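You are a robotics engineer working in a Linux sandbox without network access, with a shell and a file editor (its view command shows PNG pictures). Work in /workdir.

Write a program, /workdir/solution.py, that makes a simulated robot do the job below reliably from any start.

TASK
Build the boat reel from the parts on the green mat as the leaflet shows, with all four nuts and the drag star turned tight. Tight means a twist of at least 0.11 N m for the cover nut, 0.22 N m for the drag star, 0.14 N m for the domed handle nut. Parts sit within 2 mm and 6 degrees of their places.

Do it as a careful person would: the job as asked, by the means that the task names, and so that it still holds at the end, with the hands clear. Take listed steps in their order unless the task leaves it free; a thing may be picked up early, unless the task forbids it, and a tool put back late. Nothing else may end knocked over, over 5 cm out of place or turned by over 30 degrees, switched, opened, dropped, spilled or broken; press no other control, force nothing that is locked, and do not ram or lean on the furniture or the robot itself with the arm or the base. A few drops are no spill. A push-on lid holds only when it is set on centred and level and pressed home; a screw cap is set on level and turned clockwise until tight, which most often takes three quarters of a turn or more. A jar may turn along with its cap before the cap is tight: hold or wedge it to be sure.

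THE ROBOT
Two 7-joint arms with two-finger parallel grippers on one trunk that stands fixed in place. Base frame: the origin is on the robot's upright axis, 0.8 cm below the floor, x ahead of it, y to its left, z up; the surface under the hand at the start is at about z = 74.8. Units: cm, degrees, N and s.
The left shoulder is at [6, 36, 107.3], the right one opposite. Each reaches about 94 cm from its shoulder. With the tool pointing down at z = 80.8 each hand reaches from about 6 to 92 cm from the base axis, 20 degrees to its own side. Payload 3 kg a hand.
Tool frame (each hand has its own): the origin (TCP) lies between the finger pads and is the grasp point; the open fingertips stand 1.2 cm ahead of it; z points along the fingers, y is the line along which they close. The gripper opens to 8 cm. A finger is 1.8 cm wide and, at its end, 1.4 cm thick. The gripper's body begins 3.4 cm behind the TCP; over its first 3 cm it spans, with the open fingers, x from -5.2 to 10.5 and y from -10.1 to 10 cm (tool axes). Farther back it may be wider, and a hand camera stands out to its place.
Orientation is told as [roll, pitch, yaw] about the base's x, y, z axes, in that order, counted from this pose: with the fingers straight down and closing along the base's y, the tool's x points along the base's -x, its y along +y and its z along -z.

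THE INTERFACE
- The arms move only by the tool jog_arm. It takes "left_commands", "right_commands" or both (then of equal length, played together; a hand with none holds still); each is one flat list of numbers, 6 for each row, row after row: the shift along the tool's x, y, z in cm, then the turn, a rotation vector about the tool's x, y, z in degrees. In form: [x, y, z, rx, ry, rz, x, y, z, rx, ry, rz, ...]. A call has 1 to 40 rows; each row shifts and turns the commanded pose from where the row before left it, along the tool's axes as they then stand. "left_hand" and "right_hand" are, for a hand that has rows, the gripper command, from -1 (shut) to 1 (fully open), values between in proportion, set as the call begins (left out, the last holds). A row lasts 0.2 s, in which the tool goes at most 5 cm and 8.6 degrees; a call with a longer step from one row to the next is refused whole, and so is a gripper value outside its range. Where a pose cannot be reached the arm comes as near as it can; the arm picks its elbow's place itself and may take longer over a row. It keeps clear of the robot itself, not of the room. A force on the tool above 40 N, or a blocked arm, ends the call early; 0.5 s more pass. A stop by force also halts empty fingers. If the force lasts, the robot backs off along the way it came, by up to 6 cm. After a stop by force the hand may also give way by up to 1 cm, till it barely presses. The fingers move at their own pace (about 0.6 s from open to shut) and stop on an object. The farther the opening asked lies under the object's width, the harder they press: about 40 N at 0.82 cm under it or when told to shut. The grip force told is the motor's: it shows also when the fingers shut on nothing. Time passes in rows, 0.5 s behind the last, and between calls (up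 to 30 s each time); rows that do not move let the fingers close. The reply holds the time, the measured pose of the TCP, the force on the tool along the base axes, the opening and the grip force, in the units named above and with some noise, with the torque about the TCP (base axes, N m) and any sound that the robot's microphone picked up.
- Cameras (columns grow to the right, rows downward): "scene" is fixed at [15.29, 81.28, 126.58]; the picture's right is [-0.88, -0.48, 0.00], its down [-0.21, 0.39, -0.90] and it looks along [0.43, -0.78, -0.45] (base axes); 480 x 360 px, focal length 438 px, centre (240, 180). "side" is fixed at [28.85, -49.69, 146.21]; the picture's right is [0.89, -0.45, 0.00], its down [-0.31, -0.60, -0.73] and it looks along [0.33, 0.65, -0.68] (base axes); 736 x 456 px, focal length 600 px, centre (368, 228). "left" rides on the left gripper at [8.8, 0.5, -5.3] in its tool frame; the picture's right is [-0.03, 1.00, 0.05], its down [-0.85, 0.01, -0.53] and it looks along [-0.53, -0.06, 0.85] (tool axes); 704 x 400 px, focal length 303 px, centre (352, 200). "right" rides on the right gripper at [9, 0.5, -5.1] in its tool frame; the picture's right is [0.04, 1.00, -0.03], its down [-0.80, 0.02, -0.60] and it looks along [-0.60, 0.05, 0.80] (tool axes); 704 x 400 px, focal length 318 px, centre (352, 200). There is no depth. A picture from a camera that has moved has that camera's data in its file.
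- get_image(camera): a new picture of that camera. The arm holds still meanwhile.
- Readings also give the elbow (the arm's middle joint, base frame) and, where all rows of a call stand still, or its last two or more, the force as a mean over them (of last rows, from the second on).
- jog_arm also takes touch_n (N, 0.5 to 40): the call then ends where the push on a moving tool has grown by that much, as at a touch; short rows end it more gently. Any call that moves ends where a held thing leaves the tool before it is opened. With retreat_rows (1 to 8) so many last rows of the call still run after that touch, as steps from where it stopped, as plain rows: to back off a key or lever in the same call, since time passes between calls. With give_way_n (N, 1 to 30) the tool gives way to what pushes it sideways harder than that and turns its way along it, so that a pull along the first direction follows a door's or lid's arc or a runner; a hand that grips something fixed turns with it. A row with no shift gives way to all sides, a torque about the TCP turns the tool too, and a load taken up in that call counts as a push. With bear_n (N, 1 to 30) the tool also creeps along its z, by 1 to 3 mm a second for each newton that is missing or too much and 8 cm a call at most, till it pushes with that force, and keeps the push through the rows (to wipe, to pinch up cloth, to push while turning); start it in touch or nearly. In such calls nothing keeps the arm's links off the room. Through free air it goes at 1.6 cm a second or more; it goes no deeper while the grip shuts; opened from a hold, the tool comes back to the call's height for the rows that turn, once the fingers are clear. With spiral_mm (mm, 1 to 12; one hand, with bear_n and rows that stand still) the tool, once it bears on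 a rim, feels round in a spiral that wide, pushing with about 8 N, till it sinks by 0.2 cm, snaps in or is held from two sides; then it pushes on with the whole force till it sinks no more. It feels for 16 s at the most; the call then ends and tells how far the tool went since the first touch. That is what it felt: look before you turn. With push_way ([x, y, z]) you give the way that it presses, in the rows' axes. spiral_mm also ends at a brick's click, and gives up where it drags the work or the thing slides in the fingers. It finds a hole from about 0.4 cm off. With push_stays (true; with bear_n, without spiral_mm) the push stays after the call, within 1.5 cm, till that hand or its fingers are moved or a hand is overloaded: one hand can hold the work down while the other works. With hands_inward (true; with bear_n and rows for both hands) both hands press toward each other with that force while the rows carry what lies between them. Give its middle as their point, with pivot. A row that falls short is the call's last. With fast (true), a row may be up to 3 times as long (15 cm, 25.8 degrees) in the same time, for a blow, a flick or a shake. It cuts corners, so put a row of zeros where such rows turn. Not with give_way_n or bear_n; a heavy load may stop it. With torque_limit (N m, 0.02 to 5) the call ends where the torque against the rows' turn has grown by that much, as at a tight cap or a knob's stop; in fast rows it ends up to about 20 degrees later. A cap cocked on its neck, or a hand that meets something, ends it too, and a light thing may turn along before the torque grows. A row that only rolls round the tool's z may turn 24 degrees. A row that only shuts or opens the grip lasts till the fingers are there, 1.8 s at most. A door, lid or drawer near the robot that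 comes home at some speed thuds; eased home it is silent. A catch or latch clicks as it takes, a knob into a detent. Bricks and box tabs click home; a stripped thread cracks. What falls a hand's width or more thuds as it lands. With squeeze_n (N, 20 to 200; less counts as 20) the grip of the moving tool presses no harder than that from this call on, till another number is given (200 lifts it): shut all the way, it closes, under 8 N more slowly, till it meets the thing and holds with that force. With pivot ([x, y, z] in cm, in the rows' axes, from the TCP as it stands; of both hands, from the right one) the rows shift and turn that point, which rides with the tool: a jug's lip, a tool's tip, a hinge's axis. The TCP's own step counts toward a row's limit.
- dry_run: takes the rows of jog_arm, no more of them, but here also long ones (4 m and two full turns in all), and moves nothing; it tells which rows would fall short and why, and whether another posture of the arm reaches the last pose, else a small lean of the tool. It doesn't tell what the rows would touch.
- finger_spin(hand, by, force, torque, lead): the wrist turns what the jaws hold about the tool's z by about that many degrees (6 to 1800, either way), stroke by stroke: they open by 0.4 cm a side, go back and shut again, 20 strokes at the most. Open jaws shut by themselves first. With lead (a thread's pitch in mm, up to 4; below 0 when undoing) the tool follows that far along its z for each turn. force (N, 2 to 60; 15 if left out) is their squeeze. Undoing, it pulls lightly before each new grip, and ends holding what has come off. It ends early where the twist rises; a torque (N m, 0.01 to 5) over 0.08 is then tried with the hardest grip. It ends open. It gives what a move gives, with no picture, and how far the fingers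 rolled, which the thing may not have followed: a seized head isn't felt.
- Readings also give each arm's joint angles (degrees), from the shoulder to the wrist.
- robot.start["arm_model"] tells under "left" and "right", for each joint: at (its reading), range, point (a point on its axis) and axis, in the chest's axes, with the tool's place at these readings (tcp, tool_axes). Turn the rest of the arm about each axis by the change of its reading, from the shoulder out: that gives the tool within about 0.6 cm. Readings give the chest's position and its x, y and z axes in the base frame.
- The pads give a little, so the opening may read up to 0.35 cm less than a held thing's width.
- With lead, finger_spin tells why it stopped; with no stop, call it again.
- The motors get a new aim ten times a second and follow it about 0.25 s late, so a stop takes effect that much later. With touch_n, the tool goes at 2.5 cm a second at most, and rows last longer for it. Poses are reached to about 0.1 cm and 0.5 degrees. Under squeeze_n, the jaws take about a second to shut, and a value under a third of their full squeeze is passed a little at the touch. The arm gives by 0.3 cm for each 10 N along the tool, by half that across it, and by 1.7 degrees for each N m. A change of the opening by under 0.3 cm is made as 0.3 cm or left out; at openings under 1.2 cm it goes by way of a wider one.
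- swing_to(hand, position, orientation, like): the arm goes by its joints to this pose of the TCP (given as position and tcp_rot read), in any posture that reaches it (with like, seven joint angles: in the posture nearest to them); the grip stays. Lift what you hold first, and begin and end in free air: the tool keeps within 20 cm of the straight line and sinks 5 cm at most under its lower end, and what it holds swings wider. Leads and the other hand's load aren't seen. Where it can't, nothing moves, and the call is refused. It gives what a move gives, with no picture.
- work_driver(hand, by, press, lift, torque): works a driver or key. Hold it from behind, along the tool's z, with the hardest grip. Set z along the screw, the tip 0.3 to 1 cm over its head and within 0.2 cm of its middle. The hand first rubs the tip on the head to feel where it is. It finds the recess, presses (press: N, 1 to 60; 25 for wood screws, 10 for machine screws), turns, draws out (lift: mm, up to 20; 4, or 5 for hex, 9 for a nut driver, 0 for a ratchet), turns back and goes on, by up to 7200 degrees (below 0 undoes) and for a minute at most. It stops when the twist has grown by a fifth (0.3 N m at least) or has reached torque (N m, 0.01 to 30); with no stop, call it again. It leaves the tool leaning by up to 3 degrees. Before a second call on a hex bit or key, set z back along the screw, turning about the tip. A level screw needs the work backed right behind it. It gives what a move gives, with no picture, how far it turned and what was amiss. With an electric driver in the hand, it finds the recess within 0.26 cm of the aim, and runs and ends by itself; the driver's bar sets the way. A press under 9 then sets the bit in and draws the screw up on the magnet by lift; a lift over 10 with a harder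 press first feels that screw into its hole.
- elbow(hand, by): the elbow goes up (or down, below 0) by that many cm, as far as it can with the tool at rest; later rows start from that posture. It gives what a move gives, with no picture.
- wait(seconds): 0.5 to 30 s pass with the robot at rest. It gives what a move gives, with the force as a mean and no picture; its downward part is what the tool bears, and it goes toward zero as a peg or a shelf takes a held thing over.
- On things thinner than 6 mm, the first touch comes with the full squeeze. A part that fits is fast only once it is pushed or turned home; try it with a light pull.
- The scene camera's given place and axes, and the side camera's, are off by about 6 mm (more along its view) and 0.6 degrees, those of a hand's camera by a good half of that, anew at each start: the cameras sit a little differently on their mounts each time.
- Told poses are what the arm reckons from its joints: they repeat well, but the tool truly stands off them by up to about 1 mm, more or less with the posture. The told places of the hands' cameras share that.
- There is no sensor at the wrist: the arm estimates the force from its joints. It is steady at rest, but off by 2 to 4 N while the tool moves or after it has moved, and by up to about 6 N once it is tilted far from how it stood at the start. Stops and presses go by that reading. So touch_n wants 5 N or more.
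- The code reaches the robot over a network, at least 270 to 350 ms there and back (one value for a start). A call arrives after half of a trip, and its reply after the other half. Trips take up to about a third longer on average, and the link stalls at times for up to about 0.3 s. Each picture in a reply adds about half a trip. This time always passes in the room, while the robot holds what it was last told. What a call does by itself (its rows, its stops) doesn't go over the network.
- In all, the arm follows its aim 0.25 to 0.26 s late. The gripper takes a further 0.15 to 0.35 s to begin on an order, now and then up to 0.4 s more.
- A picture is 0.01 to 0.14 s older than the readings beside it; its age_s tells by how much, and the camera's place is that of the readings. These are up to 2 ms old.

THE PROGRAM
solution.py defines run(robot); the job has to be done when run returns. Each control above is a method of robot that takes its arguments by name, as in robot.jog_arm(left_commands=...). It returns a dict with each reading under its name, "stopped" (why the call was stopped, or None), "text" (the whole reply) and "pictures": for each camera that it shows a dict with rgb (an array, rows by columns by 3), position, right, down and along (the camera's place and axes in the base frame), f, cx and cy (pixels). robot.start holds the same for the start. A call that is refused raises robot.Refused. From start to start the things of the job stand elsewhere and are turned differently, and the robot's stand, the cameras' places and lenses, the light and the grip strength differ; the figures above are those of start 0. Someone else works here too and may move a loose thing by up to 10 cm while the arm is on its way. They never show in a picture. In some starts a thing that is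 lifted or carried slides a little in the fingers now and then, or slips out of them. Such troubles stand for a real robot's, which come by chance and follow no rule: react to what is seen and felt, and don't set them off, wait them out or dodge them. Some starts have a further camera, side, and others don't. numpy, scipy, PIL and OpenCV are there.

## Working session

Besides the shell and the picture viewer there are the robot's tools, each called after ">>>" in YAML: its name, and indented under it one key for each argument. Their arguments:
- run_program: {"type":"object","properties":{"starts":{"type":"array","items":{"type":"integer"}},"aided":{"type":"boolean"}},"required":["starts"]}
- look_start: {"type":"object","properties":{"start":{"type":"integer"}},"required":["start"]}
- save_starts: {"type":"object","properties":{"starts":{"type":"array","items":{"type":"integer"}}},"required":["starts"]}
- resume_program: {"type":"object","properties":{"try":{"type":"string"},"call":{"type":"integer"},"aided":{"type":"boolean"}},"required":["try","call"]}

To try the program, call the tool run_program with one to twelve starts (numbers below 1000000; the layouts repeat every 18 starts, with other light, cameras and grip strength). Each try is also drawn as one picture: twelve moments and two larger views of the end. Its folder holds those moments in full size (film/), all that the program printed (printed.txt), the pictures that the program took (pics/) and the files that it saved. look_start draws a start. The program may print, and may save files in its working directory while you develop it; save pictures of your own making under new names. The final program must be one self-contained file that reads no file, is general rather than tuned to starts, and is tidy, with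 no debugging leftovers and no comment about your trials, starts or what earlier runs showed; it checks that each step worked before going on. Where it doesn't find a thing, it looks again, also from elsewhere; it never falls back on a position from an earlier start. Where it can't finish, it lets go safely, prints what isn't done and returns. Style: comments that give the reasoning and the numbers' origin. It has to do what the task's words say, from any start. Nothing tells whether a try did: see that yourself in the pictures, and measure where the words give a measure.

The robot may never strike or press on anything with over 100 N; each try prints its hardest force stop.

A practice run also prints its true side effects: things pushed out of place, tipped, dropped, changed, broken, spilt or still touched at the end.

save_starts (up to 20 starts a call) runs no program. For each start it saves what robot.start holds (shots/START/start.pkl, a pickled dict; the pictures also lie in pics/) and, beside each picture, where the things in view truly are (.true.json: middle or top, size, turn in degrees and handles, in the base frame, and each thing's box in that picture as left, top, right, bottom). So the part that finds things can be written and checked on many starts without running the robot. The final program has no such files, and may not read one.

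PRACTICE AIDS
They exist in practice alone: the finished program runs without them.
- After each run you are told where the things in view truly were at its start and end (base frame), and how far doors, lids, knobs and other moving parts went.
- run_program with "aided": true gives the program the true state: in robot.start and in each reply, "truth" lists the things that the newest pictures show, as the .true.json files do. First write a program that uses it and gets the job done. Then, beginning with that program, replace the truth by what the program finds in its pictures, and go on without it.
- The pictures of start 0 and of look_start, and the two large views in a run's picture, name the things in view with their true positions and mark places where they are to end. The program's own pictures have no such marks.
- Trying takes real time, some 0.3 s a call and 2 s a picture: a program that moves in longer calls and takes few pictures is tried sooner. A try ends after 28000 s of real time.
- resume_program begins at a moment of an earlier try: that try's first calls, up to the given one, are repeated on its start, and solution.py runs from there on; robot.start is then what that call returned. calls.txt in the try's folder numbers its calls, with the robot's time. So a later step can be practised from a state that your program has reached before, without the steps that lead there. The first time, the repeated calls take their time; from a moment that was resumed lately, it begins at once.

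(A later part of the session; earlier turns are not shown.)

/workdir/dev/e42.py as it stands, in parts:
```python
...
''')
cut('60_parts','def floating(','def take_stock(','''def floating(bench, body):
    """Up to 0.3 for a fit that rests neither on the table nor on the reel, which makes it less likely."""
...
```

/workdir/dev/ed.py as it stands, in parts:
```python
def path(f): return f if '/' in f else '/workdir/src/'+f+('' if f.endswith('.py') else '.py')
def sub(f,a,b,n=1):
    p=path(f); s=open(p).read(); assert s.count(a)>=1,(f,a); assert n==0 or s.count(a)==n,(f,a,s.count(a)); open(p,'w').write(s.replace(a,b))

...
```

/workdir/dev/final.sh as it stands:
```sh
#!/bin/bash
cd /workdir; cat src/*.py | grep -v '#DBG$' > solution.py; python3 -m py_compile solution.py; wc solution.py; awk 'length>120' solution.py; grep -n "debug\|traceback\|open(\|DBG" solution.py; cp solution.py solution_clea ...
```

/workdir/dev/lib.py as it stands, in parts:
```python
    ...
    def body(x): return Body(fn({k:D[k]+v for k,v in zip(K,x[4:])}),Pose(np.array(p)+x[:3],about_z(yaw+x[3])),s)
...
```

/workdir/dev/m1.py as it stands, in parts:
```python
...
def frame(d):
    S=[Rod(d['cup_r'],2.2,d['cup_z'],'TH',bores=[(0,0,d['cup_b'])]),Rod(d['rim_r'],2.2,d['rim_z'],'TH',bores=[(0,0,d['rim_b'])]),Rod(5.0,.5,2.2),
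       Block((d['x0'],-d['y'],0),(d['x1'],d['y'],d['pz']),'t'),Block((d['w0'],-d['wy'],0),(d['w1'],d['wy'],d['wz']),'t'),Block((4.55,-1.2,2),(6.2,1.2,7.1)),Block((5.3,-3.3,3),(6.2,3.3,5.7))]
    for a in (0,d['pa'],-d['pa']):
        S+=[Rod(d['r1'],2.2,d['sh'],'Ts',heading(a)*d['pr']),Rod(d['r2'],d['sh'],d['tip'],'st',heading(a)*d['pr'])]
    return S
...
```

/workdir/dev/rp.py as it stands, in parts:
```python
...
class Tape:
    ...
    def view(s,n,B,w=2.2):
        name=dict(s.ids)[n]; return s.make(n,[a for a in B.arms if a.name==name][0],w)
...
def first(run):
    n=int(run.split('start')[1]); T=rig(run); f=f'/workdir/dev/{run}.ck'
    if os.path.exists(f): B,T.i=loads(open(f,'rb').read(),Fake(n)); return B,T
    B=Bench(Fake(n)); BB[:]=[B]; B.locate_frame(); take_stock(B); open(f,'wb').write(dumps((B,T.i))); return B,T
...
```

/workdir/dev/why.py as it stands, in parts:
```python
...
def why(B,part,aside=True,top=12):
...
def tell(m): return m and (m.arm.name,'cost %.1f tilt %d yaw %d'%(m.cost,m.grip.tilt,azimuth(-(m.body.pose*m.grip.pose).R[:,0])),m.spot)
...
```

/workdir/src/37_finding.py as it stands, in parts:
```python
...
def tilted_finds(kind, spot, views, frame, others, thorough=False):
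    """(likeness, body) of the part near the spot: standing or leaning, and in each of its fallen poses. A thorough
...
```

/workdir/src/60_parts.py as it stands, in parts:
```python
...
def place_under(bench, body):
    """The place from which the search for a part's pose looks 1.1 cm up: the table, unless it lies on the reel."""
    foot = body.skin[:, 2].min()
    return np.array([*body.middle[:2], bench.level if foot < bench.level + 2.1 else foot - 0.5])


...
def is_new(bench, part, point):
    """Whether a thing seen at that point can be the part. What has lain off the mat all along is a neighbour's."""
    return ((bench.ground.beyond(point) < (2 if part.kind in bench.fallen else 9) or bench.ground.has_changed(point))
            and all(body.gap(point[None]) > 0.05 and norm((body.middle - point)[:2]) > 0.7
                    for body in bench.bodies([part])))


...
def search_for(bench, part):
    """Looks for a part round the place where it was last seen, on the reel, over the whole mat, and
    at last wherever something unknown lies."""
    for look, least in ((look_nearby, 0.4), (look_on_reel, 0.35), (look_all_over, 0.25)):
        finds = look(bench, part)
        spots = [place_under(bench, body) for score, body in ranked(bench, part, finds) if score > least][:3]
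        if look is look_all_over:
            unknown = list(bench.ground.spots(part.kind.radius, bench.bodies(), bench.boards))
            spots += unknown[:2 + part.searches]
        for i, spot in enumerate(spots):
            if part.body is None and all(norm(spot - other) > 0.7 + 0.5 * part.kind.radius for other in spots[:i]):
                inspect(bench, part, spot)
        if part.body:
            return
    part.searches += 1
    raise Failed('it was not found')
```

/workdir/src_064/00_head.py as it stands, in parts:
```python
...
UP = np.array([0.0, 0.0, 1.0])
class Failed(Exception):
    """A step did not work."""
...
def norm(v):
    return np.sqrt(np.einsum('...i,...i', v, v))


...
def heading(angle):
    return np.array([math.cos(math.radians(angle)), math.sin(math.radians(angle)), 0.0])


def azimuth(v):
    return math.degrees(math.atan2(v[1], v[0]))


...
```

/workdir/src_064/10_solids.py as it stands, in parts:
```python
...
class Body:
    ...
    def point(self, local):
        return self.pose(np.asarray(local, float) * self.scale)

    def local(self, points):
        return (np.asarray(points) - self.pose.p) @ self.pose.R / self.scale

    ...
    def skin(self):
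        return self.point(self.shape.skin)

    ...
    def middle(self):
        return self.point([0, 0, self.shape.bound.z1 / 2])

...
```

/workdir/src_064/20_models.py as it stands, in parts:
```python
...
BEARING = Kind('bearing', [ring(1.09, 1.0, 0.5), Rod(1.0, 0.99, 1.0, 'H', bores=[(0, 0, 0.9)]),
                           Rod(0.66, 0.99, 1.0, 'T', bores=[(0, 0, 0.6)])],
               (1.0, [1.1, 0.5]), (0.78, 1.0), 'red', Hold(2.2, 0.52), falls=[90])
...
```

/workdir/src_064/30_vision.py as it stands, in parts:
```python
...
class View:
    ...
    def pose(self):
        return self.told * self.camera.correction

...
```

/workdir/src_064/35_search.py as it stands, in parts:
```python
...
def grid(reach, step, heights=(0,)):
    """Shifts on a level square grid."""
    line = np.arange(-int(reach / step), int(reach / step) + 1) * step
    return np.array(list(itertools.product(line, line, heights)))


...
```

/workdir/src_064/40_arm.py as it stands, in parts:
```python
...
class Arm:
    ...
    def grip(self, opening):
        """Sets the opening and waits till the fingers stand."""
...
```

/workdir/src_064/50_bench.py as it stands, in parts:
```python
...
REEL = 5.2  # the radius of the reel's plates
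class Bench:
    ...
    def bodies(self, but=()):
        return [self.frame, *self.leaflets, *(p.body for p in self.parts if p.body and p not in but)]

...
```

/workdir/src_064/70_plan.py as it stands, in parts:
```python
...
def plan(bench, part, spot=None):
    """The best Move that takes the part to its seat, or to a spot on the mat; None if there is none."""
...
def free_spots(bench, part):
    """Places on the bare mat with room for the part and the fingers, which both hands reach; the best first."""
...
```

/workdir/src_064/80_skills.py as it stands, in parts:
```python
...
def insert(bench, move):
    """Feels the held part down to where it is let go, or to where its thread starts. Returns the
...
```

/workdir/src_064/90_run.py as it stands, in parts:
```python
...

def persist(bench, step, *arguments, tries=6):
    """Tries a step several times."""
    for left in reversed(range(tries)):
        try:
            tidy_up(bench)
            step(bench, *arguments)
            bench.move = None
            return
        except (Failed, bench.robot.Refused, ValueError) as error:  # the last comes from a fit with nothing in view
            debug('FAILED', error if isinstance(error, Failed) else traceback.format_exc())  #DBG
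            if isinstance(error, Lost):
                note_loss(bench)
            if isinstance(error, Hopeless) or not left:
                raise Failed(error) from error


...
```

```bash
cd /workdir/dev; cat > /tmp/i.py <<'E'
import sys; sys.path.insert(0,'/workdir/dev')
from why import *
B,T=first('064_start198'); part=B.parts[0]; part.body=None; B.fallen={BEARING}; B.frame=B.arms[0].frame; B.active=B.arms[0]; kind=BEARING; others=B.bodies([part])
for ids in ((164,167,169),(179,181,183),(206,208,210),(212,214,217),(232,236,238),(254,256,258)):
    print(ids,[T.view(n,B,3.0).pose.p-7*heading(w)-16.44*UP for n,w in zip(ids,(60,180,300))])
def show(F): print(*['%.2f %s t%d lo%.1f az%d new%d;'%(s,b.middle.round(1),b.pose.tilt,b.skin[:,2].min()-B.level,azimuth(b.pose.R[:,2]),is_new(B,part,b.middle)) for s,b in sorted(F,key=lambda f:-f[0])[:4]])
views=[T.view(n,B,3.0) for n in (171,173,175)]; F=[]
for spot in grid(6.5, 1.25 + part.kind.radius):
    spot = B.frame.point(spot + UP * (B.deck if norm(spot) < REEL else 0.3))
    F += tilted_finds(part.kind, spot, views, B.frame, B.bodies())
show(F)
views=[T.view(n,B,3.0) for n in (254,256,258)]
part.body=max(tilted_finds(kind,np.array([65,15.7,B.level+1.8]),views,B.frame,others),key=lambda f:f[0])[1]
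why(B,part,top=8)
for m in (.12,-.03,-.18):
    part.margin=m; mv=plan(B,part,free_spots(B,part)[0]); print(m,tell(mv),mv and (mv.grip.width,mv.grip.opening))
E
python3 /tmp/i.py; sed -n 1,60p ../src/40_arm.py
```

```text
(164, 167, 169) [array([50.08, 30.45, 76.9 ]), array([50.03, 30.53, 76.88]), array([49.94, 30.66, 76.86])]
(179, 181, 183) [array([64.97, 16.18, 76.88]), array([64.94, 16.38, 76.89]), array([64.01, 16.77, 78.88])]
(206, 208, 210) [array([30.54, 35.94, 80.89]), array([30.48, 36.5 , 80.87]), array([31.54, 36.93, 78.89])]
(212, 214, 217) [array([67.32, 28.3 , 76.88]), array([67.25, 28.47, 76.95]), array([67.31, 28.5 , 76.98])]
(232, 236, 238) [array([65.89, 16.08, 76.84]), array([65.84, 16.08, 76.88]), array([64.95, 16.54, 78.93])]
(254, 256, 258) [array([65.92, 16.07, 76.75]), array([65.78, 16.08, 76.77]), array([64.92, 16.5 , 78.77])]
0.56 [65.9 16.1 78.4] t89 lo2.4 az-3 new1; 0.20 [65.9 15.9 78.2] t0 lo2.8 az0 new1; 0.19 [60.8 10.8 78.8] t89 lo2.8 az-127 new1; 0.19 [63.6 15.1 78.6] t89 lo2.7 az100 new1;
0.09 left hold -1 tilt 12 yaw -168 gap 0.09 spare 3.56 wrist 2.30 down 0.55 own 2.32 bend 20
0.09 right hold -1 tilt 12 yaw -168 gap 0.09 spare 5.13 wrist 2.30 down 0.55 own 2.32 bend 38
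0.07 left hold -1 tilt 12 yaw -168 gap 0.07 spare 3.65 wrist 2.21 down 0.49 own 2.32 bend 20
0.07 right hold -1 tilt 12 yaw -168 gap 0.07 spare 4.74 wrist 2.21 down 0.49 own 2.32 bend 39
0.04 left hold -1 tilt -12 yaw 12 gap 0.04 spare 3.56 wrist 2.30 down 0.05 own 2.32 bend 20
0.04 right hold -1 tilt -12 yaw 12 gap 0.04 spare 5.13 wrist 2.30 down 0.05 own 2.32 bend 38
0.04 left hold -1 tilt -12 yaw 12 gap 0.04 spare 3.65 wrist 2.21 down 0.04 own 2.32 bend 20
0.04 right hold -1 tilt -12 yaw 12 gap 0.04 spare 4.74 wrist 2.21 down 0.04 own 2.32 bend 39
0.12 None None
-0.03 ('left', 'cost 36.3 tilt -12 yaw 11', array([48.56,  1.07, 74.91])) (np.float64(2.3589123371387846), np.float64(7.9))
-0.18 ('left', 'cost 22.8 tilt -14 yaw -3', array([48.56,  1.07, 74.91])) (np.float64(2.2057362096435646), np.float64(3.5057362096435645))
# ---------------------------------------------------------------- one arm

DOWN = np.diag([-1.0, 1.0, -1.0])  # tool axes at roll = pitch = yaw = 0
STILL = [0.0] * 6
# Lengths from robot.start["arm_model"]: shoulder to elbow, elbow to wrist, and from the wrist
# to the TCP along and across the tool; the forearm's roll axis is 12.1 degrees off its length.
UPPER_ARM, FOREARM, WRIST_ALONG, WRIST_ACROSS, FOREARM_SKEW = 32.66, 39.28, 20.7, 8.8, 12.1


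def tool_axes(yaw, tilt=0.0):
    """Fingers down, turned by yaw, then tilted about the closing line toward the camera's side."""
    return about_z(yaw) @ DOWN @ turn([0, tilt, 0])


class Arm:
    """Moves one arm to poses in the base frame and keeps its latest readings."""

    def __init__(self, robot, name):
        self.robot, self.name, self.side = robot, name, 1 if name == 'left' else -1
        self.shoulder = np.add(robot.start['chest position'], robot.start['arm_model'][name]['point'][0])
        self.roll_range = robot.start['arm_model'][name]['range'][6]
        self.read(robot.start)
        self.aim = self.pose  # the commanded pose, from which jog_arm counts
        picture = robot.start['pictures'].get(name) or self.picture()
        self.camera = Camera(self.pose.inverse() * told_pose(picture))
        self.load = None  # the held part's body, in the tool frame
        self.frame = None  # the reel's frame as this arm's camera places it

    def read(self, reply):
        def own(key):
            return np.array(reply[f'{self.name}_{key}'], float)

        R = Rotation.from_euler('xyz', own('tcp_rot'), degrees=True).as_matrix() @ DOWN
        self.pose, self.force, self.torque = Pose(own('position'), R), own('force'), own('ft_torque')
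        self.opening, self.grip_force = float(own('gripper_width')), float(own('grip_force'))
        self.joints, self.elbow = own('joint angles'), own('elbow')
        return reply

    def picture(self):
        return self.robot.get_image(camera=self.name)['pictures'][self.name]

    def look(self):
        return View(self.picture(), self.camera, self.opening)

    def posture(self, tool):
        """With the elbow up: the wrist's place, its bend (joint 6) and its roll (joint 7)."""
        z, forearm = tool.R[:, 2], unit((tool.p - self.shoulder) * (1, 1, 0))
        for _ in range(5):
            out = unit(forearm - z * (forearm @ z))
            wrist = tool.p - WRIST_ALONG * z - WRIST_ACROSS * out
            reach, line = norm(wrist - self.shoulder), unit(wrist - self.shoulder)
            cosine = (reach ** 2 + FOREARM ** 2 - UPPER_ARM ** 2) / (2 * reach * FOREARM)
            dip = math.acos(np.clip(cosine, -1, 1)) + math.radians(FOREARM_SKEW)
            forearm = unit(forearm + 3 * (line * math.cos(dip) - unit(UP - line * line[2]) * math.sin(dip)))
        bend = math.degrees(math.acos(np.clip(forearm @ z, -1, 1))) * np.sign(np.cross(z, out) @ np.cross(line, UP))
        roll = -self.side * math.degrees(math.atan2(out @ tool.R[:, 1], -out @ tool.R[:, 0]))
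        middle = np.mean(self.roll_range)
        return wrist, bend, middle + wrap(roll - middle)

    def spare(self, tool):
```

```bash
cd /workdir/dev; grep -n -A2 "^class Hopeless\|^class Lost\|^class Failed" ../src/00_head.py; cat > /tmp/e.py <<'E'
import sys; sys.path.insert(0,'/workdir/dev')
from ed import *
sub('60_parts','''    foot = body.skin[:, 2].min()
    return np.array([*body.middle[:2], bench.level if foot < bench.level + 2.1 else foot - 0.5])
''','''    on_reel = norm(bench.frame.local(body.middle)[:2]) < REEL
    foot = max(body.skin[:, 2].min(), bench.level + 2.3 * on_reel)  # the side plate's height
    return np.array([*body.middle[:2], bench.level if foot < bench.level + 2.1 else foot - 0.5])
''')
sub('60_parts','''    raise Failed('it was not found')
''','''    raise (Failed if part.searches < 6 else Hopeless)('it was not found')
''')
sub('90_run','tries=6):','tries=12):')
E
python3 /tmp/e.py; tail -22 /tmp/rp196.txt; cat ../src/85_screwing.py
```

```text
22:class Failed(Exception):
23-    """A step did not work."""
24-
--
26:class Lost(Failed):
27-    """A part is no longer where it was."""
28-
--
30:class Hopeless(Failed):
31-    """Trying again would not help."""
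32-
found ratchet wheel 0.76 [ 61.04 -24.39  76.91] t0
found drag star 0.75 [51.18  5.07 75.25] t0
found spacer sleeve 0.68 [ 43.96 -23.1   75.6 ] t1
next (68, 'right') frame [65.37  2.85 74.83] -9.459769201991088 0.9446534440825237
obstacle [85.18 -2.97 74.83] -2 31 [ 84.39 -26.2   73.28] [105.8   27.54 103.11]
obstacle [ 57.22 -23.81  74.83] -8 0 [ 49.87 -27.86  74.83] [ 65.91 -10.13  77.  ]
bearing (array([52.35, -5.09, 74.79]), 0, 0, np.float64(9.9))
spool (array([ 61.04, -15.58,  75.03]), 0, 0, np.float64(0.8))
bridge (array([52.52, 25.79, 74.98]), 178, 0, np.float64(1.0))
ratchet wheel (array([ 61.04, -24.39,  76.72]), 11, 0, np.float64(4.5))
pinion (array([45.75,  6.32, 74.87]), 0, 0, np.float64(5.6))
drive gear (array([54.52, 12.74, 74.86]), 0, 0, np.float64(2.6))
drag disc (array([ 53.72, -23.31,  76.67]), 0, 0, np.float64(3.9))
pressure plate (array([77.35,  0.65, 74.91]), 0, 0, inf)
gear cover (array([75.97, 25.91, 74.91]), 69, 0, np.float64(3.1))
cover nut (array([ 41.62, -17.7 ,  74.88]), 0, 0, np.float64(5.5))
cover nut (array([58.03, -5.72, 74.85]), 0, 0, np.float64(6.3))
cover nut (array([68.35, 20.59, 74.96]), 0, 0, np.float64(6.4))
spacer sleeve (array([ 43.94, -23.1 ,  74.82]), 0, 0, np.float64(10.2))
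drag star (array([51.18,  5.07, 74.77]), 21, 0, np.float64(4.1))
handle (array([ 44.39, -10.67,  74.79]), -136, 0, np.float64(6.1))
handle nut (array([51.01, -1.75, 74.82]), 0, 0, np.float64(4.2))
# ---------------------------------------------------------------- screwing

class Screwing:
    """Turns a part down its thread in strokes of the wrist. Angles count clockwise from where a stroke begins."""

    def __init__(self, move, frame):
        self.move, self.part, self.arm = move, move.part, move.arm
        self.grasp = self.arm.load.pose.inverse()
        # A millimetre below the touch, the arm bears on the thread's start with about 3 N.
        self.foot = Pose((self.arm.pose * self.arm.load.pose).p - 0.1 * UP, frame.pose.R @ about_z(move.yaw))
        self.length = (self.part.thread.start - self.part.seat[2]) / self.part.thread.pitch * 360
        self.angle = self.turned = 0.0

    def arc(self, end, lead=0.0, step=22):
        """Tool poses from the present angle to another, sinking by lead for each turn."""
        # A row may turn 24 degrees if it only rolls the tool, else 8.6.
        rolls = norm(self.grasp.p[:2]) + norm(self.grasp.R[:2, 2]) < 1e-6
        poses = [self.foot * Pose((self.angle - angle) / 360 * lead * UP, about_z(-angle)) * self.grasp
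                 for angle in spaced(self.angle, end, step if rolls else min(step, 8))]
        # The fingers move in the first row.
        return [self.arm.aim, *self.arm.between(self.arm.aim, poses[0]), *poses[1:]]

    def stroke(self, end, step=22, **options):
        """Grips the part and turns it till the stroke ends or is stopped."""
        lead, before = self.part.thread.pitch * (self.turned < self.length), self.arm.pose.R
        self.arm.follow(self.arc(end, lead, step), opening=0, **options)
        self.note_turn(before, lead)

    def note_turn(self, before, lead=0.0):
        by = wrap(-azimuth((self.arm.pose.R @ before.T)[:, 0]) - 130) + 130
        self.angle, self.turned = self.angle + by, self.turned + by
        self.foot.p[2] -= lead * by / 360
        debug('  stroke', round(by), round(self.turned), 'w %.2f' % self.arm.opening)  #DBG

    def takes(self):
        """Turns the part one stroke and tries it with a light pull; if it comes away, turns back with it."""
        width = self.arm.opening
        self.stroke(self.move.stroke)
        self.arm.check_load(width)
        low = self.arm.pose.p[2]
        if not self.arm.shift(0.6 * UP, 0.1, touch_n=TOUCH) and self.arm.pose.p[2] < low + 0.2:
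            return True
        self.foot.p[2] += 0.6
        self.arm.follow(self.arc(0))
        return False

    def go_back(self):
        """Lets go and turns back as far as the part's shape allows."""
        grip, kind = self.move.grip, self.part.kind
        if self.arm.opening < 0.8:
            raise Lost('it is no longer between the fingers')
        # While it held the part, the hand was drawn onto the thread's axis along its closing line.
        across = self.arm.pose.R[:, 1]
        self.foot.p += 0.7 * across * (((self.arm.pose * self.grasp.inverse()).p - self.foot.p) @ across)
        self.arm.load, self.grasp = None, grip.pose
        back = (self.angle + 5) % kind.period - 5 if kind.period else 0.0
        self.arm.follow(self.arc(back), opening=2 * (kind.radius + norm(grip.hold.at)) + 0.7)
        self.angle = back

    def stalls(self, twist):
        """Whether three slow tries to turn on are all stopped by that twist; a single stop may be noise."""
        if self.angle > self.move.stroke - 30:
            self.go_back()
        end = self.angle + 30
        for _ in range(3):
            self.stroke(end, 1.5, torque_limit=twist)
            if self.arm.opening < self.move.grip.width - 0.8:  # the star stood fast, and a pad went off its arm
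                break
            if self.angle > end - 3:
                return False
        return True

    def resists(self, twist):
        """Whether a round nut takes that twist. A weak grip slips at little more, which finger_spin tells
        from noise better than a stop of the rows does; but it needs an upright hand with room to roll both ways."""
        if self.move.grip.tilt or self.move.stroke < 180:
            return self.stalls(twist)
        self.go_back()
        self.stroke(90)
        before = self.arm.pose.R
        stalled = self.arm.spin(40, twist)
        self.note_turn(before)
        return stalled

    def tighten(self):
        """Runs the part down till it stalls. A stop by torque swings the wrist back, which loosens
        the part a little, so a plain turn comes last."""
        end, twist = self.move.stroke, self.part.thread.torque
        while self.turned < self.length + 2000:
            self.go_back()
            if self.part.kind is STAR:  # its twist grows by 0.02 N m a degree
                self.stroke(end, torque_limit=1.2 * twist)
                if self.angle < end - 3 and self.stalls(1.1 * twist):
                    self.stroke(self.angle + (9 if self.arm.opening > self.move.grip.width - 0.8 else 2), 1.5)
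                    return
            else:  # on a round nut the pads slip at 0.2 to 0.4 N m, by the grip's strength: tight, and harmless
                self.stroke(end)
                if self.turned > self.length + 360 and self.resists(1.05 * twist):
                    self.go_back()
                    self.stroke(min(end, 110))
                    return
        raise Hopeless('it turns on without getting tight')


def screw_on(bench, move):
    """Starts the held part on its thread and turns it tight."""
    part = move.part
    for _ in range(4):
        frame = insert(bench, move)
        screwing = Screwing(move, frame)
        if screwing.takes():
            break
    else:
        raise Failed('its thread does not take')
    part.body = part.seated(bench.frame, move.yaw)
    screwing.tighten()
    part.body = part.seated(bench.frame, move.yaw - screwing.angle)
    let_go(move)
    try:
        check_place(bench, move, frame)
    except Failed as error:
        raise Hopeless('it is fast on its thread short of its seat') from error
```

```bash
cd /workdir/dev && ./final.sh && cp ../solution.py solution_065.py
```

```text
  2618  17203 133284 solution.py
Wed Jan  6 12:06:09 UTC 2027
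```

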